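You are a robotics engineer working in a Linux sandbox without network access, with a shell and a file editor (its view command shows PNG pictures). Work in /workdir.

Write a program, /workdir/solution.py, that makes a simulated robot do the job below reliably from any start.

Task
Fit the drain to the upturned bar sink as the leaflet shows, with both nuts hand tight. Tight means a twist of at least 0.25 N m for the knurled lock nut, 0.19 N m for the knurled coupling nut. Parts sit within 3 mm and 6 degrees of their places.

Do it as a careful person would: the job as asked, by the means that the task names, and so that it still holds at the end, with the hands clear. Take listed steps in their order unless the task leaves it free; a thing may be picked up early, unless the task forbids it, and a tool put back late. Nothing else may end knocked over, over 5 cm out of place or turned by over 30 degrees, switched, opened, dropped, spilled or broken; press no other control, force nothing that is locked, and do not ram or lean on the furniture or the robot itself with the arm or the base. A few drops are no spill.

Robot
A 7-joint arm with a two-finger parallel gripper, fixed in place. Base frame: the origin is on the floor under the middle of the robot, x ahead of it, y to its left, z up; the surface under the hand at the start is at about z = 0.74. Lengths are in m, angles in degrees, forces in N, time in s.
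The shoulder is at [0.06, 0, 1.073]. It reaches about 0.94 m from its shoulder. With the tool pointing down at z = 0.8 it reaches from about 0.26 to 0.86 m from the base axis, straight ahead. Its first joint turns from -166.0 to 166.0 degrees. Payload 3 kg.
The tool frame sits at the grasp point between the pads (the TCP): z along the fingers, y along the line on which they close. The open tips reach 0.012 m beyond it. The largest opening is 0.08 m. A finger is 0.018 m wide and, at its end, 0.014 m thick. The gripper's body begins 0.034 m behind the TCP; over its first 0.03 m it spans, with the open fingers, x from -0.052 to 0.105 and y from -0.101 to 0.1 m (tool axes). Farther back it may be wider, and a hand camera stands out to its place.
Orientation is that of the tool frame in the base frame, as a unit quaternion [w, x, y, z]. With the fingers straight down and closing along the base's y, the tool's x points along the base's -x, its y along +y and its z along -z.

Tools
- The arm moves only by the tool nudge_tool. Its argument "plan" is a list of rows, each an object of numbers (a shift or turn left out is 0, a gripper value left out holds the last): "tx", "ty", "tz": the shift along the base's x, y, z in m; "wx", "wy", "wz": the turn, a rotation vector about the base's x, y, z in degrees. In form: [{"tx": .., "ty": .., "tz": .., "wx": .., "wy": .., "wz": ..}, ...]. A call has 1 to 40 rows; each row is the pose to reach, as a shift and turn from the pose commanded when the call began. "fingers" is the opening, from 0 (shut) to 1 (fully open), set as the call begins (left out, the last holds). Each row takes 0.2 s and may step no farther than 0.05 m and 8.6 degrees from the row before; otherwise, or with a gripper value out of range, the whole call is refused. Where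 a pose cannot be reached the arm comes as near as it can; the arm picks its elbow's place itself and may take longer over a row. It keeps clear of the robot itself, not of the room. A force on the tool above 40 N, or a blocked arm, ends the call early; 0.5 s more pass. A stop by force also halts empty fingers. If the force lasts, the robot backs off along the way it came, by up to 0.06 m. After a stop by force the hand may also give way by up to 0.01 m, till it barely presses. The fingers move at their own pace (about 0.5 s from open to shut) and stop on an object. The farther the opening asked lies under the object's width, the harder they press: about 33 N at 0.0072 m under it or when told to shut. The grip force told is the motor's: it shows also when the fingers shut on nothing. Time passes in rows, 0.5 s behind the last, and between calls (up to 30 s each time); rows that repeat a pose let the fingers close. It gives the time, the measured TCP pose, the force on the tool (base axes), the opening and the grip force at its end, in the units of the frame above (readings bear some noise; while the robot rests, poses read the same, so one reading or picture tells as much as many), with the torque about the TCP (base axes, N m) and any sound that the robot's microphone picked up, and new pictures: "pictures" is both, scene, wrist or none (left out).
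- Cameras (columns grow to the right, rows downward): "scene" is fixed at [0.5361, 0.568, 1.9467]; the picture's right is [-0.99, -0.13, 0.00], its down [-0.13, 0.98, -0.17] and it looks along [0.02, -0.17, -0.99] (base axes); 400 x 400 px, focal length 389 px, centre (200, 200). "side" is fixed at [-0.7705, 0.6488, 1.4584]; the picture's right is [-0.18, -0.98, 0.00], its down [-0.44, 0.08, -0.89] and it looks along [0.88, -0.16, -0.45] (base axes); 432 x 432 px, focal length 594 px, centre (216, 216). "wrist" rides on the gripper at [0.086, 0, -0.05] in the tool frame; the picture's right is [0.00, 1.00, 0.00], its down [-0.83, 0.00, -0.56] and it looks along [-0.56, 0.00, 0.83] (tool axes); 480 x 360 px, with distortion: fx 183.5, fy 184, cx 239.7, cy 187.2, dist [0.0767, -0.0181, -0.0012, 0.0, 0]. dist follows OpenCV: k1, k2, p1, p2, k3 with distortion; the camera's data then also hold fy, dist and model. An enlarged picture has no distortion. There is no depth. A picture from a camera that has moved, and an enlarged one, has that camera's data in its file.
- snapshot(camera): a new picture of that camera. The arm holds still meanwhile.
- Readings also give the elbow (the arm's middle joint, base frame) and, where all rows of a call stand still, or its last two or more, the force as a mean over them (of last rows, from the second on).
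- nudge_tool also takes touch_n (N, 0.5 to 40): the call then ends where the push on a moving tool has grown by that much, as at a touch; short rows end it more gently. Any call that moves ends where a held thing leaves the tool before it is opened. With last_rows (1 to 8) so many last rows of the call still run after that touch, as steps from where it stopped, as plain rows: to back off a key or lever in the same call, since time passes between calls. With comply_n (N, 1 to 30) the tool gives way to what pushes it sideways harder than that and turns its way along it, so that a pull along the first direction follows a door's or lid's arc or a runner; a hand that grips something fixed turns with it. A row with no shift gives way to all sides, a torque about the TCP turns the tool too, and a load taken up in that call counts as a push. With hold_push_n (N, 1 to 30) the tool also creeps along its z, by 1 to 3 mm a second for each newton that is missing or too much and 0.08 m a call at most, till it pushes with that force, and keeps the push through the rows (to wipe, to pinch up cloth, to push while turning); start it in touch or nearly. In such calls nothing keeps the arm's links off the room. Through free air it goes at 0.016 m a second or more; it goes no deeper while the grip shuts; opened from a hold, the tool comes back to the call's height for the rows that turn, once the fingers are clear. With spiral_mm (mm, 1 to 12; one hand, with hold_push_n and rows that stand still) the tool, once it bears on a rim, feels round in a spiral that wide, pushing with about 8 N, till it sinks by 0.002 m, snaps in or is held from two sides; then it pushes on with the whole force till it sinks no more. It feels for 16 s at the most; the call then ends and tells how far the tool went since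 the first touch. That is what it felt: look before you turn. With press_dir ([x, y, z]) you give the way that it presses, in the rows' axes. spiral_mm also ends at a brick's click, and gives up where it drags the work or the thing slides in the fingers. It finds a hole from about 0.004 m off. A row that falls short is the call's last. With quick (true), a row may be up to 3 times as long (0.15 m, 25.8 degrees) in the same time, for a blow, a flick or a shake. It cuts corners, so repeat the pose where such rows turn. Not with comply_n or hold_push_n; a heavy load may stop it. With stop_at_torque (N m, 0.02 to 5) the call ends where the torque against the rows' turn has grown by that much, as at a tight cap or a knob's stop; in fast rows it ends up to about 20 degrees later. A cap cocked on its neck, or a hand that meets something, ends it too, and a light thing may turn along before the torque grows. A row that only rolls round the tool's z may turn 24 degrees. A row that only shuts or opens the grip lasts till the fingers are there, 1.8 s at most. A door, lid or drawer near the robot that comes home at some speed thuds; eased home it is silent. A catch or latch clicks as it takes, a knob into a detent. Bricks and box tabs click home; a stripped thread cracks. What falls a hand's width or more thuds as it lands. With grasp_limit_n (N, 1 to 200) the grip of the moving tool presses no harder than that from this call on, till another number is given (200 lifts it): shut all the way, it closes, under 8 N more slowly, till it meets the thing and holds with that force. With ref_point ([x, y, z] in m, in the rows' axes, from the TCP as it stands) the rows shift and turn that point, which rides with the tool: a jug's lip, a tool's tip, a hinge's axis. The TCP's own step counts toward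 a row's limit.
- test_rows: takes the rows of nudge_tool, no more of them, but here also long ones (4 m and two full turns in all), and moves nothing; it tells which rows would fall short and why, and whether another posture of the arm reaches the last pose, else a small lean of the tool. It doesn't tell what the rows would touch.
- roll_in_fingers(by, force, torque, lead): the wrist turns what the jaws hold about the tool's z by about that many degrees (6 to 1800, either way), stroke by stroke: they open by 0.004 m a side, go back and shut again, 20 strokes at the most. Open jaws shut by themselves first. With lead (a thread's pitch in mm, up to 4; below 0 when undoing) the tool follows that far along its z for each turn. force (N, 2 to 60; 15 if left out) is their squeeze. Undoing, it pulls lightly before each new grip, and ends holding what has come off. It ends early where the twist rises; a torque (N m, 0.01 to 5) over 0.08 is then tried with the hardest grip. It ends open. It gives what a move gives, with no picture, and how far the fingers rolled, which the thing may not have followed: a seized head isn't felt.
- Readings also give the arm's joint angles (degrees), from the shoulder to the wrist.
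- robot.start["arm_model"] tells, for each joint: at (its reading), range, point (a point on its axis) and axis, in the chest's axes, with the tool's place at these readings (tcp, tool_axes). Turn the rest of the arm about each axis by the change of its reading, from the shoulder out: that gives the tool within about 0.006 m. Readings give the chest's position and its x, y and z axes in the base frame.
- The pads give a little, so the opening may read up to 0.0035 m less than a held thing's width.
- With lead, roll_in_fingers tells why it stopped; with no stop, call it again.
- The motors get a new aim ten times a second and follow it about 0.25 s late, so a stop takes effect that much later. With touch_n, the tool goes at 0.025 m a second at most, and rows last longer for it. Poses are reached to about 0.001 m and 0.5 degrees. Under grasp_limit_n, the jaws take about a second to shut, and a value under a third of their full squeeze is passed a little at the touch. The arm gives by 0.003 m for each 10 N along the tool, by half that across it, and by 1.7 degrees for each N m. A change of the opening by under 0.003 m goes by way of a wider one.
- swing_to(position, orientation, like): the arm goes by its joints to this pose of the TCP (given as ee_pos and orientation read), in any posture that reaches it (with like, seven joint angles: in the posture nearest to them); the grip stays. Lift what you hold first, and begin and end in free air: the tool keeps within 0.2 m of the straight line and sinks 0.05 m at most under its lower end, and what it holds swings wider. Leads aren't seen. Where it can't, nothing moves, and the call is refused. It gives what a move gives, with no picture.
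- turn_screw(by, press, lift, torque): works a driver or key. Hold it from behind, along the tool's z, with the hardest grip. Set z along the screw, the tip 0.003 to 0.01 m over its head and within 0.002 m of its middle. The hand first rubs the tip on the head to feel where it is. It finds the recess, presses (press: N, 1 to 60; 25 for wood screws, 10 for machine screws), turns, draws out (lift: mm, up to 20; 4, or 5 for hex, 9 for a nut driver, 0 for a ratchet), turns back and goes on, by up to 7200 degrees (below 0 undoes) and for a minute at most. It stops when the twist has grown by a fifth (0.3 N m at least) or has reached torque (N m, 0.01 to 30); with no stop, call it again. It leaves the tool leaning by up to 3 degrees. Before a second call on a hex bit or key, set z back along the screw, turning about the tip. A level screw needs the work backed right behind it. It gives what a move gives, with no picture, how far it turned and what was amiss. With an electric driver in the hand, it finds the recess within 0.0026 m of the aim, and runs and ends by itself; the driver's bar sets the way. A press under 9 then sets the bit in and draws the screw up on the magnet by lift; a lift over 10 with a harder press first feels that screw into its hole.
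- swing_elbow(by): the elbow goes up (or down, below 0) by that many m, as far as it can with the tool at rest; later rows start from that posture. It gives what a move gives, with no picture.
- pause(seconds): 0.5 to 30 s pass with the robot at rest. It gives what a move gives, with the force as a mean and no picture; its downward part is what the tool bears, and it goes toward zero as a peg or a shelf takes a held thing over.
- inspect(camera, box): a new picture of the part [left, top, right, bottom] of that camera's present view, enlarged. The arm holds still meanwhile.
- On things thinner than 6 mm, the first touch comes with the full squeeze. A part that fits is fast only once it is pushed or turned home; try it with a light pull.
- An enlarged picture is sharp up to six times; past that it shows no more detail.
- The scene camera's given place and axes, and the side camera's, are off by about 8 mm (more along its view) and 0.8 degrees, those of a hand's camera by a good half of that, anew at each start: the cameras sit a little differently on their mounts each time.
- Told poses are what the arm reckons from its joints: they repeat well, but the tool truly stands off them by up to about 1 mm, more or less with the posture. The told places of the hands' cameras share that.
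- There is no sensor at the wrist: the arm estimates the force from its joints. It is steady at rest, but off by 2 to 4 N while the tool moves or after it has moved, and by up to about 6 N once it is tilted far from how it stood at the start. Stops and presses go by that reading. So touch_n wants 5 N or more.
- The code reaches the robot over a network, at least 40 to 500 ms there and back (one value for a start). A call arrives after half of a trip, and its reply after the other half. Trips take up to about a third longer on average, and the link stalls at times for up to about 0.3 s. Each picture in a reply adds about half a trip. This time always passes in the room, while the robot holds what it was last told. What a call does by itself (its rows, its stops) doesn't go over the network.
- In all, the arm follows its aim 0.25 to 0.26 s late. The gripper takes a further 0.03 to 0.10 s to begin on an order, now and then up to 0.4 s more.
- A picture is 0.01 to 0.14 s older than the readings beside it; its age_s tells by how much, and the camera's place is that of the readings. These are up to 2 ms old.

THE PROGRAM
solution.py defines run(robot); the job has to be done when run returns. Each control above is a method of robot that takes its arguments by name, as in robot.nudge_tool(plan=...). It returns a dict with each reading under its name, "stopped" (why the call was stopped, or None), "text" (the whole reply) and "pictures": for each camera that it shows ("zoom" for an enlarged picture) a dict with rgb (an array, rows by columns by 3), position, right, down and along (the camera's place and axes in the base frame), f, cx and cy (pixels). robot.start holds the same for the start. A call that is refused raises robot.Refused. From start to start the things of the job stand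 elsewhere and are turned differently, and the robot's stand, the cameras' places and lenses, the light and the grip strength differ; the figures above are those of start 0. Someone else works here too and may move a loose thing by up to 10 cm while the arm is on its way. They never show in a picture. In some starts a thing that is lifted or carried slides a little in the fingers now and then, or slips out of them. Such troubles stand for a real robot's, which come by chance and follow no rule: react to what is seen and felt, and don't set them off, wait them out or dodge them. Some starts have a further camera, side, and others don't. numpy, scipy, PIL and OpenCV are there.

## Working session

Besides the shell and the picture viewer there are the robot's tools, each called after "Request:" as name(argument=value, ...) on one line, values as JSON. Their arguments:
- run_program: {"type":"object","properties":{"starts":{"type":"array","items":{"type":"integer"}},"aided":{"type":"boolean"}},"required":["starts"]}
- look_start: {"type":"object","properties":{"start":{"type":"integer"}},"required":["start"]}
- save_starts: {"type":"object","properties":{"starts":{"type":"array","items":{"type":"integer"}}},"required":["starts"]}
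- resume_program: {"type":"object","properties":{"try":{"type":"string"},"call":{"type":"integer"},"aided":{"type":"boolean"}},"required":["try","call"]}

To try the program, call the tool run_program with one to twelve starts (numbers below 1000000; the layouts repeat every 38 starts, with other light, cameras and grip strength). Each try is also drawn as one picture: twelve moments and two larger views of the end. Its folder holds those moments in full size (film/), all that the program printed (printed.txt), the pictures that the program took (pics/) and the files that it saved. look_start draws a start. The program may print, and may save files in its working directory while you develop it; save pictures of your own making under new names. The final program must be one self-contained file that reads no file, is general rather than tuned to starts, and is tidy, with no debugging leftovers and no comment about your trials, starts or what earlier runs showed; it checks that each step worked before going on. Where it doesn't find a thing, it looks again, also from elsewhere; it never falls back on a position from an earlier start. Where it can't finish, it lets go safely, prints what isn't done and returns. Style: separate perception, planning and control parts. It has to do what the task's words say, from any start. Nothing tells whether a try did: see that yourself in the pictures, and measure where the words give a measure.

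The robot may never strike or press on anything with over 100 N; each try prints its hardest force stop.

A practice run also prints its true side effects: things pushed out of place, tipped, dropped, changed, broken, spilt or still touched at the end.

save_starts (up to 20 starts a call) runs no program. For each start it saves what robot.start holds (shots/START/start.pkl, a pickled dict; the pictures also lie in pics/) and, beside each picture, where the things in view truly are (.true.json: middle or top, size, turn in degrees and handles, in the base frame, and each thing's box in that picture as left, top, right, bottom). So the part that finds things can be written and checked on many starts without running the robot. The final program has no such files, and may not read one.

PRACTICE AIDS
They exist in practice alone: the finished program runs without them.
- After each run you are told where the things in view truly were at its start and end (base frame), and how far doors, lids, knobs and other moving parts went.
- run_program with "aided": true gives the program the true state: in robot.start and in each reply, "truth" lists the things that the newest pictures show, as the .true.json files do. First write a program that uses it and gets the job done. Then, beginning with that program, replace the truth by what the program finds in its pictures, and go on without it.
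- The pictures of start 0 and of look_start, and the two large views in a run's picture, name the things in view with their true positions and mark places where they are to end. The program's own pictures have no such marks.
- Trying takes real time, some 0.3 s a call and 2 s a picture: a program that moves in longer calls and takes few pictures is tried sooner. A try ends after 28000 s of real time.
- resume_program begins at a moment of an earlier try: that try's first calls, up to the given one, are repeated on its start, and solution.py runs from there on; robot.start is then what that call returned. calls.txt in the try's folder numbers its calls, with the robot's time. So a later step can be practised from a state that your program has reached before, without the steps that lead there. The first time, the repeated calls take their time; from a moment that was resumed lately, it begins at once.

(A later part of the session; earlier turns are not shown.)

```bash
cd /workdir && cat src/e_job.py
```

```text
# ======================================================================================
# The job
# ======================================================================================

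@dataclass
class Record:
    """A picture of a square of the bench, with the poses that the hand and the sink then had."""
    HALF = 0.25
    square: np.ndarray
    view: View
    hand: Pose
    sink: Pose


class Fitter:
    """Takes the steps of the leaflet, and checks each before the next."""
    TRIES = 16

    def __init__(self, robot):
        self.arm = Arm(robot)
        self.eye = Eye(robot, self.arm)
        self.scene = self.planner = None
        self.part = self.held = self.taken_at = None
        self.astray, self.winding = False, 0.0
        self.blocked, self.records = [], []

    # ---- getting about ----

    def go(self, goal):
        """Takes the hand to the goal. Down among the parts it goes slowly, and stops at a touch."""
        points = hand_points(self.arm.gap)
        if self.held is not None:
            points = np.vstack([points, self.held.to_world(self.part.frame())])
        route = self.planner.route(self.arm.aim, goal, points)
        free = len(route)
        while free and route[free - 1].to_world(points)[:, 2].min() < self.scene.over_parts - 0.01:
            free -= 1
        if not (self.arm.follow(route[:free], 0.2 if self.held is None else 0.16, rest=2)
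                and self.arm.follow(route[free:], 0.025, rest=2, touch_n=10)):
            self.blocked.append(goal)
            raise Failure("the arm was stopped on its way")
        self.arm.make_up_miss()

    def load(self):
        """The held part with its pose, as a list of what may stand in the camera's way."""
        return [] if self.held is None else [(self.part, self.arm.pose @ self.held)]

    def look_from(self, hand):
        self.go(hand)
        self.arm.raise_elbow()
        if self.arm.gap < FULL_GAP - 2 * MM:
            self.arm.open()

    def look_at(self, part, poses, reach, fit=examine):
        frame = np.vstack([pose.to_world(part.frame(4 * MM + max(reach))) for pose in poses])
        return fit(self.eye.close_up(frame, self.scene.screens(part)), part, poses, reach)

    # ---- the sink ----

    def glimpse_sink(self):
        """The best sighting of the sink in whole pictures from where the hand is."""
        places = lattice((0.9, 0.9, 0), 0.12) + (TABLE_Z + SINK.BOARD_THICKNESS + SINK.HEIGHT) * UP
        places = places[np.abs(np.hypot(places[:, 0], places[:, 1]) - 0.6) < 0.32]
        return max((spot_sink(view, places[view.shows(places, 10)], 0.12) for view in self.eye.overviews()),
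                   key=score_of)

    def find_sink(self):
        """Looks for the sink from high up, from one place after another. Returns its pose."""
        planner = self.planner or Planner(self.arm.kinematics, None)
        first = planner.bearing(self.arm.pose.p)
        for swing in (None, 0, -35, 35, -70, 70):
            if swing is not None:
                self.fly(planner, planner.from_polar([0.45, np.clip(first + swing, -120, 120), 1.15, 0, 0, 0]))
            glimpse = self.glimpse_sink()
            if glimpse.score < 0.35:
                continue
            guess = glimpse.pose
            self.fly(planner, planner.within_reach(Pose(guess.p + 0.2 * UP, hand_axes(planner.bearing(guess.p)))))
            seen = spot_sink(self.eye.close_up(guess.to_world(SINK.frame(0.12))), [guess.p], 0.08)
            if seen.score > 0.4:
                return seen.pose
        raise Failure("the sink is not to be seen")

    def fly(self, planner, goal):
        """Goes to a pose that lies above everything on the table."""
        start = planner.within_reach(self.arm.aim.shifted(max(0.0, 1.08 - self.arm.aim.p[2]) * UP))
        if not self.arm.follow([start] + planner.between(start, goal), rest=2):
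            raise Failure("the arm was stopped on its way")
        self.arm.raise_elbow()

    def measure_sink(self):
        """Finds the sink and learns from it how the hand camera sits on its mount."""
        for _ in range(3):
            guess = self.find_sink()
            self.scene = Scene(guess)
            self.planner = Planner(self.arm.kinematics, self.scene)
            views = []
            for spin, lean, ahead, up in ((0, 0, 0.04, 0.1), (0, 28, -0.03, 0.08), (80, 0, 0, 0.05),
                                          (80, -20, 0.06, 0.08), (-70, 0, 0, 0.05), (0, 0, 0, 0.05)):
                yaw = self.planner.bearing(guess.p) + spin
                self.go(self.planner.within_reach(Pose(guess.p + up * UP + ahead * heading(yaw), hand_axes(yaw, lean))))
                views.append(self.eye.close_up(guess.to_world(SINK.frame(0.065))))
            mount, sink, misfit = calibrate(views, guess)
            if misfit < 0.8 and min(fit_score(view, SINK, sink) for view in views) > 0.25:
                self.eye.mount = mount
                self.scene = self.planner.scene = Scene(sink)
                return
        raise Failure("the sink could not be measured")

    def check_sink(self):
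        """Measures the sink anew from close by. If it has gone, finds it again and returns False."""
        sink = self.scene.sink
        view = self.eye.close_up(sink.to_world(SINK.frame(0.06)), self.scene.screens()[1:] + self.load())
        seen = max(examine_sink(view, sink, (0, -2, 2), 5 * MM), examine_sink(view, sink, range(-12, 13), 10 * MM),
                   key=score_of)
        self.scene.sink = seen.pose if seen.score > 0.25 else self.find_sink()
        return seen.score > 0.25

    # ---- finding parts ----

    def look_over(self, middle, half, height, unlike=None):
        """Takes the hand camera that high over a square of the bench, if asked at right angles to a view.

        Returns points on the square, and points on and over it.
        """
        middle, screens = flat(middle) + self.scene.ground(middle) * UP, self.scene.screens()
        square = middle + lattice((half, half, 0), half / 2) @ self.scene.bench.R.T
        space = np.vstack([square, middle + 0.8 * (square - middle) + min(half, TAILPIECE.height) * UP])

        def merit(hand):
            view = self.eye.preview(hand, screens)
            swing = azimuth(view.camera.p - middle) - azimuth(unlike.camera.p - middle) if unlike else 90
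            return view.shows(space).mean() * min(1.0, 1.3 * abs(np.sin(np.radians(swing))))

        self.look_from(self.planner.lookout(self.arm.aim, middle, height, merit))
        return square, space

    def confirm(self, guess, reach):
        """Takes a close look at a part that seems to be there."""
        part, pose = guess.shape, guess.pose
        poses = [pose]
        if part is not TAILPIECE and not has_toppled(part, pose):
            poses += leaning(Pose(pose.p, turn_onto(top_side(part, pose), UP) @ pose.R), [15])
        return self.look_at(part, poses, reach, examine_both_ways if self.astray and part is self.part else examine)

    def scan(self, middle, half, height):
        """Looks over a square of the bench and notes the parts that stand in it."""
        scene, screens = self.scene, self.scene.screens(TAILPIECE)
        square, space = self.look_over(middle, half, height)
        near, wide = self.eye.close_up(square, screens), self.eye.close_up(space, screens)
        known = [seen for part, seen in scene.loose.items() if wide.holds(part, seen.pose)]
        guesses = [Sighting(seen.shape, seen.pose, 1.0) for seen in known]
        floor = scene.floor(middle, half)
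        for part in [part for part in PARTS if part not in scene.fitted] + [HOLDER]:
            view = wide if part is TAILPIECE else near
            guesses += spot_part(view, part, floor[view.shows(floor, -20)], Scene.TILE, scene.ground)
        found = []
        for guess in sorted(guesses, key=score_of, reverse=True):
            if guess.score > LEAST_SCORE and not any(clash(guess, seen) and seen.score > SURE_SCORE for seen in found):
                found.append(self.confirm(guess, (6 * MM, 6 * MM, 4 * MM)))
        for seen in known:
            del scene.loose[seen.shape]
        for seen in sorted(found, key=score_of):
            if seen.score > FAIR_SCORE and seen.score > min(SURE_SCORE, scene.loose.get(seen.shape, seen).score - 0.01):
                scene.note(seen)

    def survey(self, part):
        """Looks the bench over on both sides of the sink, and then before and behind it, till the part shows."""
        sides = sorted(self.scene.bench.to_world([(-0.3, 0, 0), (0.3, 0, 0)]), key=lambda p: apart(p, self.arm.pose.p))
        for middle in sides + list(self.scene.bench.to_world([(0, -0.17, 0), (0, 0.17, 0)])):
            with contextlib.suppress(NoWay):
                self.scan(middle, 0.2, 0.3)
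            if part in self.scene.loose and self.scene.loose[part].score > SURE_SCORE:
                return

    def take_stock(self):
        """Looks for the parts that have not been seen yet, so that nothing is set down on them."""
        sought = self.scene.loose[self.part]
        for part in PARTS:
            if part not in self.scene.fitted and part not in self.scene.loose:
                self.survey(part)
        self.scene.note(sought)

    def record(self):
        """Keeps pictures of the whole bench, to tell later where something has fallen."""
        for middle in self.scene.bench.to_world([(0.3, -0.03, 0), (0, 0, 0), (-0.3, -0.03, 0)]):
            with contextlib.suppress(NoWay):
                height = 0.3 + (self.scene.board_z - self.scene.ground(middle)) / 2
                square, _ = self.look_over(middle, Record.HALF, height)
                square[:, 2] = self.scene.board_z
                self.records.append(Record(square, self.eye.close_up(square), self.arm.aim, self.scene.sink))

    def new_places(self):
        """Yields the places that now show most of what the kept pictures do not, apart from the spud."""
        top = TAILPIECE.height if TAILPIECE in self.scene.fitted else 0.01
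        screens = [(block, self.scene.sink) for block in (SINK.BOWL, Block([-0.03, -0.03, -0.047], [0.03, 0.03, top]))]
        peaks, places = [], []
        for record in self.records:
            self.look_from(record.hand)
            points, was = self.scene.chart(record.square.mean(axis=0), Record.HALF, record.sink)
            peaks += novelties(record.view, self.eye.close_up(record.square, screens), was, points)
        for _, point in sorted(peaks, key=lambda peak: -peak[0]):
            if self.scene.within(point, Scene.TABLE) and all(apart(point, place) > 0.03 for place in places):
                places.append(point)
        yield from places[:8]

    def study_at(self, part, place, reach):
        """Looks at a place from two sides for a part that may lie in any way."""
        views = []
        for _ in range(2):
            _, space = self.look_over(place, 0.06 + part.height / 4, 0.16, *views)
            views.append(self.eye.close_up(space, self.scene.screens(part)))
        return study(views, part, place, reach)

    def find_fallen(self, part):
        """Looks for the part where it was last, and then where the bench has changed."""
        last = self.scene.loose.pop(part, None)
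        best, reach = Sighting(part, None, LEAST_SCORE), max(0.036, 0.6 * part.height)
        for place in itertools.chain([last.pose.p] if last else [], self.new_places()):
            with contextlib.suppress(NoWay):
                seen = self.study_at(part, flat(place) + self.scene.ground(place) * UP, (reach, reach, 0))
                best = max(best, seen, key=score_of)
            if best.score > FAIR_SCORE:
                break
        if best.pose:
            self.scan(best.pose.p, 0.13, 0.19)
            self.scene.note(best)

    def find_standing(self, part):
        """Looks for the part among those that are laid out, and then from closer by."""
        for _ in range(2):
            if part not in self.scene.loose:
                self.survey(part)
            if part not in self.scene.loose:
                return
            place = self.scene.loose[part].pose.p
            self.scan(place, 0.13, 0.19)
            if part in self.scene.loose and apart(self.scene.loose[part].pose.p, place) < 0.06:
                return

    def locate(self, part):
        """Makes sure where the part lies and what lies round it."""
        for find in (self.find_standing, self.find_fallen)[::-1 if self.astray else 1]:
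            find(part)
            if part in self.scene.loose:
                return
            self.astray = True

    # ---- taking parts ----

    def approach(self, part):
        """Brings the open fingers over the part and measures it from there. Returns the grasp."""
        seen = self.scene.loose[part]
        grasp = self.planner.grasp(self.arm.aim, part, seen.pose, self.blocked)
        for _ in range(4):
            self.go(grasp.hover)
            seen = self.confirm(seen, (9 * MM, 9 * MM, 6 * MM))
            if seen.score < 0.33:
                del self.scene.loose[part]
                raise Failure("it is not where it seemed to be")
            self.scene.note(seen)
            grasp = self.planner.grasp(self.arm.aim, part, seen.pose, self.blocked)
            if (np.linalg.norm(grasp.hover.p - self.arm.aim.p) < 5 * MM
                    and np.linalg.norm(rotvec_of(grasp.hover.R @ self.arm.aim.R.T)) < 8):
                break
        self.go(grasp.hover)
        return grasp

    def pick(self, part):
        grasp = self.approach(part)
        self.arm.open(grasp.opening)
        self.arm.follow([grasp.pose], 0.007 if part in THIN_RINGS else 0.025, rest=1, touch_n=6)
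        if self.arm.pose.p[2] - grasp.pose.p[2] > (7 * MM if grasp.across or part in THIN_RINGS else 2.5 * MM):
            self.blocked.append(grasp.pose)
            raise Failure("the fingers met something on the way down")
        self.arm.grip(HANDLING[part].force)
        if not 0.6 * grasp.width < self.arm.gap < grasp.width + 4 * MM:
            self.arm.open(grasp.opening)
            self.blocked.append(grasp.pose)
            raise Failure("the fingers did not close on it")
        self.held, self.taken_at = self.arm.pose.inverse() @ self.scene.loose.pop(part).pose, self.arm.pose
        if grasp.across:
            self.held = self.held.turned(turn_onto(self.held.axis, self.held.axis * [1, 0, 1]), np.zeros(3))
        if not self.arm.follow([grasp.hover], 0.025, touch_n=15):
            raise Failure("it does not come up")

    def shove(self, part):
        """Slides a part that lies out of reach, or too near other things, along the ground with one finger."""
        for _ in range(2):
            over, down, *slide = self.planner.shoving(part, self.scene.loose[part].pose, self.blocked)
            self.look_from(over)
            seen = self.confirm(self.scene.loose[part], (9 * MM, 9 * MM, 4 * MM))
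            if seen.score > FAIR_SCORE:
                self.scene.note(seen)
        self.blocked.append(over)
        self.arm.follow([down], 0.025, touch_n=6)
        self.arm.follow([step.shifted((self.arm.aim.p[2] - down.p[2]) * UP) for step in slide], 0.025, touch_n=10)
        self.scene.loose[part].pose.p += flat(self.arm.pose.p - down.p)
        self.arm.shift(0.04 * UP, touch_n=20)

    def check_hold(self):
        """Measures how the part sits in the fingers."""
        hand, part = self.arm.pose, self.part
        if self.arm.gap < 0.5 * HANDLING[part].width:
            raise Slip("it is no longer in the fingers")
        pose = hand @ self.held
        near, far = (range(-8, 9, 4), [], 4 * MM), (range(-42, 43, 7), [12], 12 * MM)
        for swings, cocks, reach in (near, far, near):
            poses = [pose.turned(turn(a * hand.R[:, 1]), pose.p) for a in swings] + leaning(pose, cocks)[1:]
            seen = self.look_at(part, poses, [reach] * 3, examine_held)
            pose = seen.pose
            if seen.fit > 0.56 and not cocks:
                break
        if seen.fit < 0.25:
            raise Failure("it cannot be made out in the fingers")
        self.held = hand.inverse() @ pose

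    def set_down(self, hand):
        """Lowers the held part till it stands, with the hand at about that pose, and lets go."""
        self.go(hand.shifted(0.05 * UP))
        self.arm.shift(-0.052 * UP, 0.015, touch_n=7)
        self.release()

    def release(self):
        self.arm.open(self.arm.gap + 0.012)
        self.note_parting()

    def note_parting(self):
        """Notes where the held part has left the hand."""
        self.scene.note(Sighting(self.part, self.arm.pose @ self.held, 0.0))
        self.held = None

    def set_up(self, part):
        """Turns a part that had toppled toward upright, as far as this hold allows."""
        self.check_hold()
        self.set_down(self.planner.setting_up(self.arm.aim, part, self.held, self.arm.gap))
        self.arm.shift(0.04 * UP, touch_n=20)

    def put_back(self):
        """Sets the held part back where it was taken, or else on what is under it."""
        try:
            self.set_down(self.taken_at)
        except Slip:
            raise
        except Failure:
            self.arm.shift((self.scene.board_z - self.arm.aim.p[2]) * UP, 0.025, touch_n=7)

    def let_go(self, trouble):
        """After trouble: puts down a part that is still held, and lifts the hand clear."""
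        self.astray |= self.held is not None
        if self.held is not None and not isinstance(trouble, Slip):
            with contextlib.suppress(Slip):
                self.put_back()
        if self.held is not None:
            self.note_parting()
        self.arm.open(self.arm.gap + 6 * MM)
        if self.scene and self.planner.clearance([self.arm.pose], hand_points(self.arm.gap)) < 0.06:
            self.arm.shift(0.04 * UP, rest=2, touch_n=20)
        self.arm.resync()

    # ---- setting parts on the spud ----

    def aim_point(self, part, foot):
        """Where the part's middle has to be, with its foot that high, to pass what it goes over."""
        point = self.scene.on_axis(part, foot).p
        if part is COUPLING_NUT:
            point[:2] = (self.scene.sink @ self.scene.fitted[TAILPIECE]).to_world(TAILPIECE.height / 2 * UP)[:2]
        return point

    def align(self, part):
        """Brings the held part upright over the spud, by sight of both."""
        foot = HANDLING[part].entry + (0.045 if part is COUPLING_NUT else 0.011)
        for _ in range(5):
            axes = self.planner.placing(self.arm.aim, part, self.held, self.arm.gap)
            self.go(self.planner.presenting(part, self.held, axes, self.aim_point(part, foot)))
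            self.check_hold()
            if not self.check_sink():
                continue
            if part is COUPLING_NUT:
                self.check_tailpiece()
            goal = self.planner.presenting(part, self.held, self.arm.pose.R, self.aim_point(part, foot))
            if apart(goal.p, self.arm.pose.p) < 2 * MM and np.linalg.norm(rotvec_of(goal.R @ self.arm.pose.R.T)) < 3:
                return goal
        raise Failure("it could not be lined up with the spud")

    def check_tailpiece(self):
        pose = self.scene.sink @ self.scene.fitted[TAILPIECE]
        view = self.eye.close_up(pose.to_world(TAILPIECE.frame(6 * MM)), self.scene.screens(TAILPIECE) + self.load())
        seen = examine(view, TAILPIECE, [pose], [2 * MM] * 3)
        if seen.fit < 0.25:
            raise Failure("the tailpiece is not to be seen on the spud")
        self.scene.note_fitted(TAILPIECE, seen.pose)

    def lower(self, part, over):
        """Lowers the part from the pose over the spud. Returns whether it went on."""
        handling = HANDLING[part]
        start = over.shifted((handling.entry + 6 * MM - self.scene.foot(part, over @ self.held)) * UP)
        lowest = self.planner.lowest_foot(part, self.held, over.R, self.arm.gap)
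        if lowest > handling.entry + 5 * MM:
            start = over
        self.arm.settle(start, 0.2 * MM)
        self.arm.shift((lowest - self.scene.foot(part, self.arm.aim @ self.held)) * UP, 0.012, rest=1, touch_n=6)
        foot = self.scene.foot(part, self.arm.pose @ self.held)
        if foot < max(lowest, handling.seat) + 3 * MM or (part in WIDE_RINGS and foot < -0.015):
            return True
        self.arm.shift(0.015 * UP)
        return False

    def place(self, part):
        for attempt in range(6):
            offset = 0.6 * MM * heading(90 * attempt) * (attempt > 1)
            if self.lower(part, self.align(part).shifted(offset)):
                break
        else:
            raise Failure("it does not go on")
        self.release()
        self.arm.shift(0.015 * UP, 0.03)

    def look_at_seat(self, part, seat):
        """Looks at the part on the spud, where its foot is to be at the seat."""
        top = max(HANDLING[part].entry, seat + part.height, 0.0)
        axes = hand_axes(self.planner.bearing(self.scene.sink.p) + np.clip(self.planner.spin(self.arm.aim), -60, 120))
        for _ in range(2):
            self.look_from(Pose(self.scene.sink.p + (top + 0.035) * UP, axes))
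            if self.check_sink():
                break
        seen = self.look_at(part, [self.scene.on_axis(part, seat)], (1.5 * MM, 1.5 * MM, 2.5 * MM))
        if seen.score < 0.65 or not self.sits(seen, seat):
            tips = [3, 6] if part is TAILPIECE else [7, 14, 22]
            other = self.look_at(part, leaning(self.scene.on_axis(part, seat + 0.014), tips), (4 * MM, 4 * MM, 0.016))
            seen = max(seen, other, key=score_of)
        return seen

    def sits(self, seen, seat, slack=1.0):
        part, pose = seen.shape, seen.pose
        return (seen.score > 0.47 / slack and abs(self.scene.foot(part, pose) - seat) < 2.2 * MM * slack
                and apart(pose.p, self.scene.sink.p) < 2.5 * MM * slack and tilt(part, pose) < 4.5 * slack)

    def press_down(self, part, pose):
        way = self.planner.pressing(part, pose, 0.07)
        self.go(way[0])
        self.arm.open(0.07)
        self.arm.settle(way[0])
        self.arm.follow(way[1:], 0.012, rest=1, touch_n=10)

    def level(self, part, pose):
        """Frees a thin ring from the spud's mouth. The fingers stop short of squashing it."""
        over, hand, level = self.planner.levelling(self.arm.aim, part, pose)
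        self.look_from(over)
        if self.arm.follow([hand], 0.025, touch_n=6):
            self.arm.grip(HANDLING[part].force, 0.049)
            self.arm.follow([level], 0.012, spin=15, rest=1, touch_n=10)
            self.arm.open(0.07)
        self.arm.shift(0.03 * UP, touch_n=20)

    def seat(self, part):
        """Returns whether the part sits in its place. A thin ring that hangs on the spud is helped down."""
        seat, entry = HANDLING[part].seat, HANDLING[part].entry
        self.scene.loose.pop(part, None)
        for _ in range(5):
            seen = self.look_at_seat(part, seat)
            if seen.score < SURE_SCORE and not self.sits(seen, seat):
                with contextlib.suppress(NoWay):
                    seen = self.study_at(part, self.scene.sink.p + (seat + entry) / 2 * UP,
                                         (0.021, 0.021, (entry - seat) / 2))
            if self.sits(seen, seat):
                self.scene.note_fitted(part, seen.pose)
                return True
            if seen.score < LEAST_SCORE or part not in THIN_RINGS or not self.scene.is_at_spud(seen.pose):
                break
            (self.press_down if self.scene.is_under_mouth(part, seen.pose) else self.level)(part, seen.pose)
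        self.astray = True
        if seen.score > LEAST_SCORE:
            self.scene.note(seen)
        return False

    def is_at_spud(self, part):
        return part in self.scene.loose and self.scene.is_at_spud(self.scene.loose[part].pose)

    def bring(self, part):
        """One attempt at getting the part to its place. Returns whether it sits there."""
        if not self.is_at_spud(part):
            self.locate(part)
        if self.is_at_spud(part) or part not in self.scene.loose:
            if self.seat(part):
                return True
            if part not in self.scene.loose:
                raise Failure("it is not to be seen")
            if part in THIN_RINGS and self.is_at_spud(part):
                raise Failure("it still hangs on the spud")
        if has_toppled(part, self.scene.loose[part].pose):
            self.take_stock()
        try:
            self.pick(part)
        except NoWay:
            self.shove(part)
            return False
        if has_toppled(part, self.arm.pose @ self.held):
            self.set_up(part)
            return False
        self.place(part)
        return self.seat(part)

    def fit(self, part):
        self.part, self.taken_at, self.blocked, self.astray = part, None, [], False
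        for _ in range(self.TRIES):
            try:
                if self.bring(part):
                    return
            except Failure as trouble:
                print(f"The {part.name}: {trouble}.")
                self.let_go(trouble)
        raise Failure(f"the {part.name} could not be fitted")

    # ---- tightening ----

    def grip_nut(self, force):
        self.arm.grip(force)
        if abs(self.arm.gap - HANDLING[self.part].width) > 6 * MM:
            self.arm.open(HANDLING[self.part].width + 0.012)
            raise Failure("the fingers did not close on the nut")

    def try_twist(self, hand_at):
        """Turns the nut with the hardest grip, which slips round on the knurl of a tight one. Returns the twist.

        The arm's reading has a bias, so the twist is what the highest readings lie above the one with open fingers.
        """
        self.grip_nut(33)
        readings = []
        for angle in np.linspace(0, TRIAL_STROKE, 11)[1:]:
            self.arm.follow([hand_at(angle)], rest=1)
            readings.append(self.arm.twist)
        self.arm.open(HANDLING[self.part].width + 0.012)
        return np.mean(sorted(readings)[-3:]) - self.arm.mean_twist(2)

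    def turn_home(self, part):
        """Works the nut like a ratchet, with a light grip till it is down. Returns the twist, once taken twice."""
        nut = (self.scene.sink @ self.scene.fitted[part]).p
        first, last = self.planner.stroke(part, nut)
        opening, turned, twists = HANDLING[part].width + 0.012, 35, []

        def hand_at(angle, back=0.0):
            return self.planner.on_nut(part, nut + PITCH * first / 360 * UP, first + angle, back)

        def swing_back():
            self.arm.follow([hand_at(angle) for angle in np.linspace(turned, 0, 10)], rest=2)

        def angle_to_go():
            return 360 * (self.scene.foot(part, upright(nut)) - TIGHT_SEAT[part]) / PITCH

        self.go(hand_at(turned, 0.065))
        self.arm.open(opening)
        if not self.arm.follow([hand_at(turned)], 0.025, touch_n=10):
            raise Failure("the fingers met something beside the nut")
        for _ in range(32):
            swing_back()
            seen = self.look_at(part, [upright(nut)], (5 * MM, 5 * MM, 2.5 * MM))
            if seen.fit < 0.25:
                raise Failure("the nut is not to be seen between the fingers")
            nut = nut + (seen.pose.p - nut) * (1.0 if apart(seen.pose.p, nut) > 2 * MM else 0.6 * UP)
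            self.arm.settle(hand_at(0), 0.6 * MM)
            if not twists:
                self.grip_nut(15)
                turned = min(max(angle_to_go(), 70), last - first)
                self.arm.follow([hand_at(angle) for angle in np.linspace(0, turned, int(turned / 5) + 1)[1:]], spin=30)
                self.arm.open(opening)
                nut = nut - PITCH * turned / 360 * UP
                self.winding -= turned
                if self.winding > 0 and angle_to_go() > 80:
                    continue
                swing_back()
            twist, turned = self.try_twist(hand_at), TRIAL_STROKE
            twists = twists + [twist] if twist > 1.4 * TIGHT_TWIST[part] else []
            if len(twists) == 2:
                self.arm.follow([hand_at(turned, 0.065)], 0.05)
                return np.mean(twists)
        raise Failure("it does not get tight")

    def tighten(self, part):
        """Returns the twist that the nut has taken, once it is also seen to be all the way down."""
        self.winding = 360 * (HANDLING[part].seat - TIGHT_SEAT[part]) / PITCH
        for _ in range(3):
            twist = None
            try:
                twist = self.turn_home(part)
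            except Failure as trouble:
                print(f"The {part.name}: {trouble}.")
                self.let_go(trouble)
            seen = self.look_at_seat(part, TIGHT_SEAT[part])
            if seen.score > FAIR_SCORE:
                self.scene.note_fitted(part, seen.pose)
            if twist and self.sits(seen, TIGHT_SEAT[part], slack=1.4):
                return twist
        raise Failure(f"the {part.name} could not be tightened")

    def work(self, to_do):
        """Takes the steps in their order, and strikes each off the list when it is done."""
        self.measure_sink()
        self.record()
        while to_do:
            step, part = to_do[0]
            if step == "fit":
                self.fit(part)
                print(f"The {part.name} is in its place.")
            else:
                print(f"The {part.name} is tight: it took {self.tighten(part):.2f} N m.")
            del to_do[0]
        self.arm.shift(0.03 * UP)


def run(robot):
    to_do = [(step, part) for part in PARTS for step in ("fit", "tighten") if step == "fit" or part in TIGHT_TWIST]
    fitter = Fitter(robot)
    try:
        fitter.work(to_do)
    except Failure as trouble:
        print(f"Stopped: {trouble}.")
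        print("Not done:", ", ".join(f"{step} the {part.name}" for step, part in to_do))
        with contextlib.suppress(Failure):
            fitter.let_go(trouble)
```

```bash
cd /workdir && head -c 7000 runs/051_start101/log.txt | cut -c1-220; grep -n "look_at_seat\|STUDY\|study" runs/051_start101/log.txt | head -30 | cut -c1-220
```

```text
  #1 glimpse_sink 7.5s scale 0.4: bar sink fit 0.47 col 1.00 p[443.5 463.4 907.5] tilt 0.0
  #2 glimpse_sink 8.9s scale 0.5: bar sink fit 0.56 col 1.00 p[430.7 455.1 896.8] tilt 0.0
   [11] nudge n11  p[ 430.9  455.3 1096.5] F[-1.3 -1.   0.4] Mz0.07 g80.0/0.0 j3 -4 
  #3 find_sink 0.4s scale 1.4: bar sink fit 0.67 col 1.00 p[430.5 456.3 898. ] tilt 0.0
   [14] nudge n8  p[455.9 487.1 997.5] F[-1.1 -0.4  0.4] Mz-0.04 g80.0/0.0 j3 -3 
   [17] nudge n9  p[411.6 433.  978.1] F[-1.4  0.6  0.4] Mz-0.09 g80.0/0.1 j3 -3 
   [21] nudge n17  p[430.6 456.5 947.9] F[-1.1 -0.5  1. ] Mz0.01 g80.0/0.1 j3 1 
   [24] nudge n7  p[391.6 501.7 977.8] F[-1.6 -1.6  0.2] Mz0.1 g80.0/0.0 j3 0 
   [30] nudge n22  p[429.1 458.6 949.6] F[-1.3  1.2  0. ] Mz-0.01 g80.0/0.0 j3 -15 
   [31] nudge n4  p[430.6 456.  947.6] F[-1.3  0.2  0.8] Mz-0.04 g80.0/0.1 j3 -16 
   [35] nudge n15  p[430.4 456.3 947.6] F[-0.7 -1.2  0.3] Mz-0.02 g80.0/0.0 j3 -9 
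  measure_sink 46.8s mount [ 1.3  3.5 -8.3] [-0.1  0.3 -0. ] sink [427.6 456.9 908. ]
   [41] nudge n15  p[ 552.5  196.8 1049.8] F[ 0.   0.1 -0.2] Mz0.02 g80.0/0.0 j3 -21 
   [45] nudge n15  p[ 432.6  410.7 1105.3] F[0.  0.  1.2] Mz0.03 g80.0/0.2 j3 -7 
   [49] nudge n15  p[ 180.1  578.5 1049.3] F[-0.5  0.   0.1] Mz-0.03 g80.0/0.0 j3 3 
   [52] nudge n11  p[ 253.2  608.7 1050.1] F[-0.9 -1.2 -0.3] Mz0.03 g80.0/0.1 j3 6 
  spot 2.8s sc 0.9 r gasket 0.59/1.0 [199.7 585.  752.7] T2; r gasket 0.71/0.1 [319.6 678.5 751.8] T2
  spot 2.4s sc 0.7 ion ring 0.46/1.0 [134.3 679.6 751.2] T1
  spot 3.3s sc 0.8 ure ring 0.59/0.8 [319.6 677.8 750.9] T1
  spot 2.7s sc 0.9 lock nut 0.67/0.9 [122.3 530.6 756.4] T1
  spot 2.5s sc 0.9 d washer 0.27/1.0 [313.7 673.3 759.1] T0
  spot 1.6s sc 0.9 ling nut 0.45/0.6 [318.5 673.5 757.7] T0
  spot 1.1s sc 0.9 n holder 0.45/0.8 [114.4 530.4 752.9] T15; n holder 0.30/1.0 [136.2 676.6 753. ] T5
  #4 confirm 1.0s scale 3.3: knurled lock nut fit 0.65 col 0.99 p[121.7 530.7 755.6] tilt 1.0
  #5 confirm 0.6s scale 3.2: rubber gasket fit 0.65 col 0.76 p[200.9 584.6 757.8] tilt 1.0
  #6 confirm 0.8s scale 3.1: pressure ring fit 0.58 col 0.92 p[319.2 676.8 753.3] tilt 1.8
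  #7 confirm 0.7s scale 2.7: fibre friction ring fit 0.66 col 1.00 p[136.7 677.6 756.5] tilt 0.4
  scan 28.2s SCAN r gasket 0.55; ure ring 0.55; lock nut 0.64; ion ring 0.66
   [66] nudge n25  p[ 612.8  178.8 1050.2] F[-1.9  0.6  0.8] Mz-0.12 g80.0/0.0 j3 -20 
  spot 1.3s sc 0.6 ure ring 0.39/1.0 [667.9 414.8 754.6] T0
  spot 1.3s sc 0.9 d washer 0.57/0.9 [657.2 162.4 759. ] T1; d washer 0.38/1.0 [663.3 409.2 759. ] T6; d washer 0.45/1.0 [664.8 409.9 759. ] T15
  spot 1.8s sc 0.6 ling nut 0.52/1.0 [666.2 409.1 758. ] T1; ling nut 0.39/1.0 [657.7 162.6 758.1] T5; ling nut 0.29/1.0 [549.7 234.6 757.9] T0
  spot 1.8s sc 0.8 n holder 0.33/0.7 [548.7 239.2 752.8] T1
  #8 confirm 1.0s scale 3.3: flanged washer fit 0.75 col 0.97 p[657.3 162.4 759.6] tilt 0.1
  #9 confirm 1.1s scale 2.3: knurled coupling nut fit 0.60 col 0.95 p[666.8 411.5 755.6] tilt 0.9
  #10 confirm 0.2s scale 3.0: wooden holder fit 0.27 col 0.62 p[548.  240.8 747.5] tilt 2.9
  scan 21.8s SCAN r gasket 0.55; ure ring 0.55; lock nut 0.64; ion ring 0.66; ling nut 0.58; d washer 0.73
   [76] nudge n19  p[ 265.2  279.1 1049.7] F[ 0.  -1.2  0.3] Mz-0.08 g80.0/0.0 j3 -0 
  #11 confirm 1.0s scale 2.4: rubber gasket fit 0.62 col 0.69 p[201.4 587.8 756.8] tilt 0.1
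  #12 confirm 1.5s scale 2.7: knurled lock nut fit 0.64 col 0.95 p[121.  534.9 751.9] tilt 0.8
  #13 confirm 0.9s scale 2.3: fibre friction ring fit 0.59 col 1.00 p[137.3 680.3 756.3] tilt 0.1
  scan 14.8s SCAN ure ring 0.55; ling nut 0.58; d washer 0.73; r gasket 0.48; ion ring 0.59; lock nut 0.61
   [85] nudge n17  p[ 477.2  570.8 1040.5] F[-0.8  0.3  0.2] Mz-0.1 g80.0/0.0 j3 3 
  spot 1.6s sc 0.6 ure ring 0.25/1.0 [703.6 636.2 745.6] T0
  spot 1.0s sc 0.6 d washer 0.28/0.9 [703.1 630.1 750.1] T0
  #14 confirm 1.0s scale 2.6: knurled coupling nut fit 0.66 col 0.87 p[667.4 407.8 755.6] tilt 0.9
  #15 confirm 1.2s scale 2.4: flanged washer fit 0.23 col 0.74 p[697.7 628.8 757. ] tilt 1.3
  #16 confirm 2.0s scale 2.3: pressure ring fit 0.18 col 1.00 p[707.9 636.3 742.8] tilt 1.8
  scan 18.4s SCAN ure ring 0.55; d washer 0.73; r gasket 0.48; ion ring 0.59; lock nut 0.61; ling nut 0.60
   [94] nudge n15  p[196.8 566.4 940. ] F[-0.5 -0.5 -0.2] Mz-0.05 g80.0/0.0 j3 18 
  spot 2.6s sc 1.1 r gasket 0.58/0.9 [201.2 584.4 758.6] T0
  spot 2.6s sc 1.0 ion ring 0.49/1.0 [136.7 680.1 754.9] T0
  spot 2.7s sc 0.9 ure ring 0.56/0.9 [319.1 676.7 753.9] T1
  spot 1.0s sc 1.3 lock nut 0.52/1.0 [121.8 530.1 757. ] T1
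  spot 0.8s sc 0.9 ling nut 0.33/0.8 [310.7 667.2 759.1] T4
  spot 0.4s sc 1.0 n holder 0.27/1.0 [137.8 679.7 752.9] T2
  #17 confirm 1.1s scale 3.4: pressure ring fit 0.64 col 0.99 p[320.1 678.  752.7] tilt 0.3
  #18 confirm 2.0s scale 4.3: rubber gasket fit 0.79 col 0.79 p[201.4 584.8 758.9] tilt 0.2
  #19 confirm 1.3s scale 3.7: fibre friction ring fit 0.68 col 1.00 p[137.5 676.9 758.8] tilt 0.4
  #20 confirm 0.3s scale 4.0: knurled lock nut fit 0.55 col 1.00 p[121.8 530.7 755.2] tilt 2.0
  #21 confirm 0.4s scale 3.8: knurled lock nut fit 0.57 col 1.00 p[121.7 530.8 754.9] tilt 1.7
  scan 24.8s SCAN d washer 0.73; ling nut 0.60; lock nut 0.57; ure ring 0.64; ion ring 0.68; r gasket 0.68
  grasp 1.5s polar [588.8  78.6 764.7  27.8   0.   -0. ] open 11 body 36
   [104] nudge n8  p[176.3 577.2 869.9] F[-0.7 -0.7  0.8] Mz0.04 g80.0/0.0 j3 21 
   [108] nudge n20 {'touch_n': 10} p[176.3 577.  794.6] F[-1.3 -0.8  0.7] Mz0.26 g80.0/0.1 j3 18 
  #22 confirm 0.5s scale 4.4: rubber gasket fit 0.72 col 0.61 p[201.1 584.5 759.9] tilt 0.5
  grasp 0.9s polar [588.6  78.7 765.6  27.8   0.   -0. ] open 11 body 37
   [111] nudge n3 {'touch_n': 10} p[176.2 577.2 795.6] F[-1.6 -0.6  0.3] Mz0.06 g80.0/0.1 j3 18 
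   [113] nudge n3 {'fingers': 0.14} p[176.2 577.2 795.6] F[-1.5 -0.3  0.1] Mz-0.03 g11.3/0.0 j3 18 
   [118] nudge n23 {'touch_n': 6} p[175.9 576.8 770.1] F[-1.1 -0.9  0.5] Mz0.25 g11.3/0.1 j3 16 stopped in row 21: the force on the tool changed by as much as was asked; the commanded po
   [120] nudge n8 {'fingers': 0.0, 'grasp_limit_n': 15.0} p[176.1 576.8 770.1] F[-0.7 -0.6  0.3] Mz0.08 g5.8/15.0 j3 16 
   [122] nudge n6 {'touch_n': 15} p[175.7 577.  795.4] F[-1.6  0.1  0. ] Mz-0.27 g5.8/15.2 j3 18 
  placing 1.7s polar [31.5 -0.3 -0.2]
   [128] nudge n18  p[401.6 460.1 930.5] F[-1.5 -0.7  0.7] Mz0.05 g5.8/15.2 j3 15 
  #23 check_hold 0.5s scale 5.5: rubber gasket fit 0.64 col 1.00 p[427.5 457.8 920.9] tilt 3.0
  check_hold 1.3s held [ -0.9 -25.9   9.7] [ -2.8   1.6 -57.2]
  #24 check_sink 0.1s scale 3.0: bar sink fit 0.65 col 1.00 p[428.2 456.9 907.9] tilt 0.0
  #25 check_sink 0.1s scale 3.0: bar sink fit 0.65 col 1.00 p[428.2 456.9 907.9] tilt 0.0
  placing 1.0s polar [32.1  1.6 -2.8]
   [131] nudge n3  p[402.6 459.1 930.3] F[-0.6  0.4  0.6] Mz-0.06 g5.8/15.3 j3 16 
  #26 check_hold 0.6s scale 5.7: rubber gasket fit 0.62 col 1.00 p[428.1 457.8 920. ] tilt 0.3
  check_hold 1.3s
96:  #31 look_at_seat 0.1s scale 5.4: rubber gasket fit 0.69 col 0.35 p[427.8 456.9 861.2] tilt 0.3
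97:  #32 look_at_seat 0.5s scale 3.2: rubber gasket fit 0.58 col 0.38 p[427.8 457.  861.1] tilt 0.7
100:  #[33, 34] STUDY 12.5s at [427.5 456.8 883.9] scale 2.5 rubber gasket fit 0.44 col 0.42 p[427.9 456.6 861.9] tilt 2.6
109:  #37 look_at_seat 0.1s scale 5.4: rubber gasket fit 0.64 col 0.48 p[428.5 456.6 861.2] tilt 0.7
110:  #38 look_at_seat 0.4s scale 3.2: rubber gasket fit 0.60 col 0.38 p[428.4 456.6 860.6] tilt 4.7
113:  #[39, 40] STUDY 12.3s at [427.5 456.8 884.3] scale 2.5 rubber gasket fit 0.45 col 0.48 p[427.8 456.4 862.1] tilt 4.0
124:  #43 look_at_seat 0.1s scale 5.4: rubber gasket fit 0.67 col 0.37 p[427.8 457.2 861.2] tilt 0.6
125:  #44 look_at_seat 0.2s scale 3.2: rubber gasket fit 0.60 col 0.33 p[427.8 457.3 861. ] tilt 0.5
128:  #[45, 46] STUDY 5.0s at [427.6 457.2 883.9] scale 2.5 rubber gasket fit 0.47 col 0.43 p[427.9 456.6 861.9] tilt 3.2
138:  #49 look_at_seat 0.1s scale 5.4: rubber gasket fit 0.65 col 0.42 p[428.3 456.4 861.4] tilt 0.9
139:  #50 look_at_seat 0.1s scale 3.2: rubber gasket fit 0.60 col 0.32 p[428.3 456.4 860.7] tilt 4.5
142:  #[51, 52] STUDY 6.6s at [427.3 456.7 884.4] scale 2.5 rubber gasket fit 0.44 col 0.43 p[427.9 456.5 861.5] tilt 2.6
151:  #55 look_at_seat 0.1s scale 5.4: rubber gasket fit 0.65 col 0.51 p[428.6 456.8 861.5] tilt 1.0
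152:  #56 look_at_seat 0.3s scale 3.2: rubber gasket fit 0.61 col 0.32 p[428.4 456.8 860.7] tilt 4.2
155:  #[57, 58] STUDY 4.8s at [427.5 456.9 884.4] scale 2.5 rubber gasket fit 0.47 col 0.46 p[428.  456.6 862.3] tilt 3.1
166:  #61 look_at_seat 0.1s scale 5.4: rubber gasket fit 0.65 col 0.40 p[428.4 456.8 861.4] tilt 0.6
167:  #62 look_at_seat 0.1s scale 3.2: rubber gasket fit 0.56 col 0.39 p[428.5 456.8 861.2] tilt 1.2
170:  #[63, 64] STUDY 5.1s at [427.6 456.7 884.4] scale 2.5 rubber gasket fit 0.45 col 0.44 p[428.  456.6 862.2] tilt 4.0
181:  #67 look_at_seat 0.1s scale 5.4: rubber gasket fit 0.63 col 0.44 p[428.4 456.5 861.4] tilt 1.3
182:  #68 look_at_seat 0.2s scale 3.2: rubber gasket fit 0.63 col 0.30 p[428.3 456.5 860.5] tilt 4.2
185:  #[69, 70] STUDY 4.7s at [427.4 456.8 884.3] scale 2.5 rubber gasket fit 0.49 col 0.44 p[428.  456.5 861.6] tilt 3.6
196:  #73 look_at_seat 0.1s scale 5.4: rubber gasket fit 0.63 col 0.40 p[428.6 456.7 861.2] tilt 0.8
197:  #74 look_at_seat 0.1s scale 3.2: rubber gasket fit 0.58 col 0.42 p[428.6 456.8 861.1] tilt 0.8
200:  #[75, 76] STUDY 5.1s at [427.6 457.3 884.1] scale 2.5 rubber gasket fit 0.44 col 0.47 p[428.  456.5 861.4] tilt 2.2
209:  #79 look_at_seat 0.1s scale 5.4: rubber gasket fit 0.65 col 0.41 p[428.6 456.8 861.4] tilt 0.6
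210:  #80 look_at_seat 0.1s scale 3.2: rubber gasket fit 0.58 col 0.36 p[428.6 456.8 861.3] tilt 1.5
213:  #[81, 82] STUDY 4.5s at [427.7 456.9 884.4] scale 2.5 rubber gasket fit 0.45 col 0.45 p[427.9 456.5 861.6] tilt 2.2
224:  #85 look_at_seat 0.1s scale 5.4: rubber gasket fit 0.61 col 0.43 p[428.5 456.2 861.1] tilt 0.5
225:  #86 look_at_seat 0.1s scale 3.2: rubber gasket fit 0.58 col 0.45 p[428.5 456.2 861.1] tilt 1.3
228:  #[87, 88] STUDY 4.7s at [427.7 456.8 884.1] scale 2.5 rubber gasket fit 0.51 col 0.47 p[428.  456.6 860.3] tilt 2.6
```

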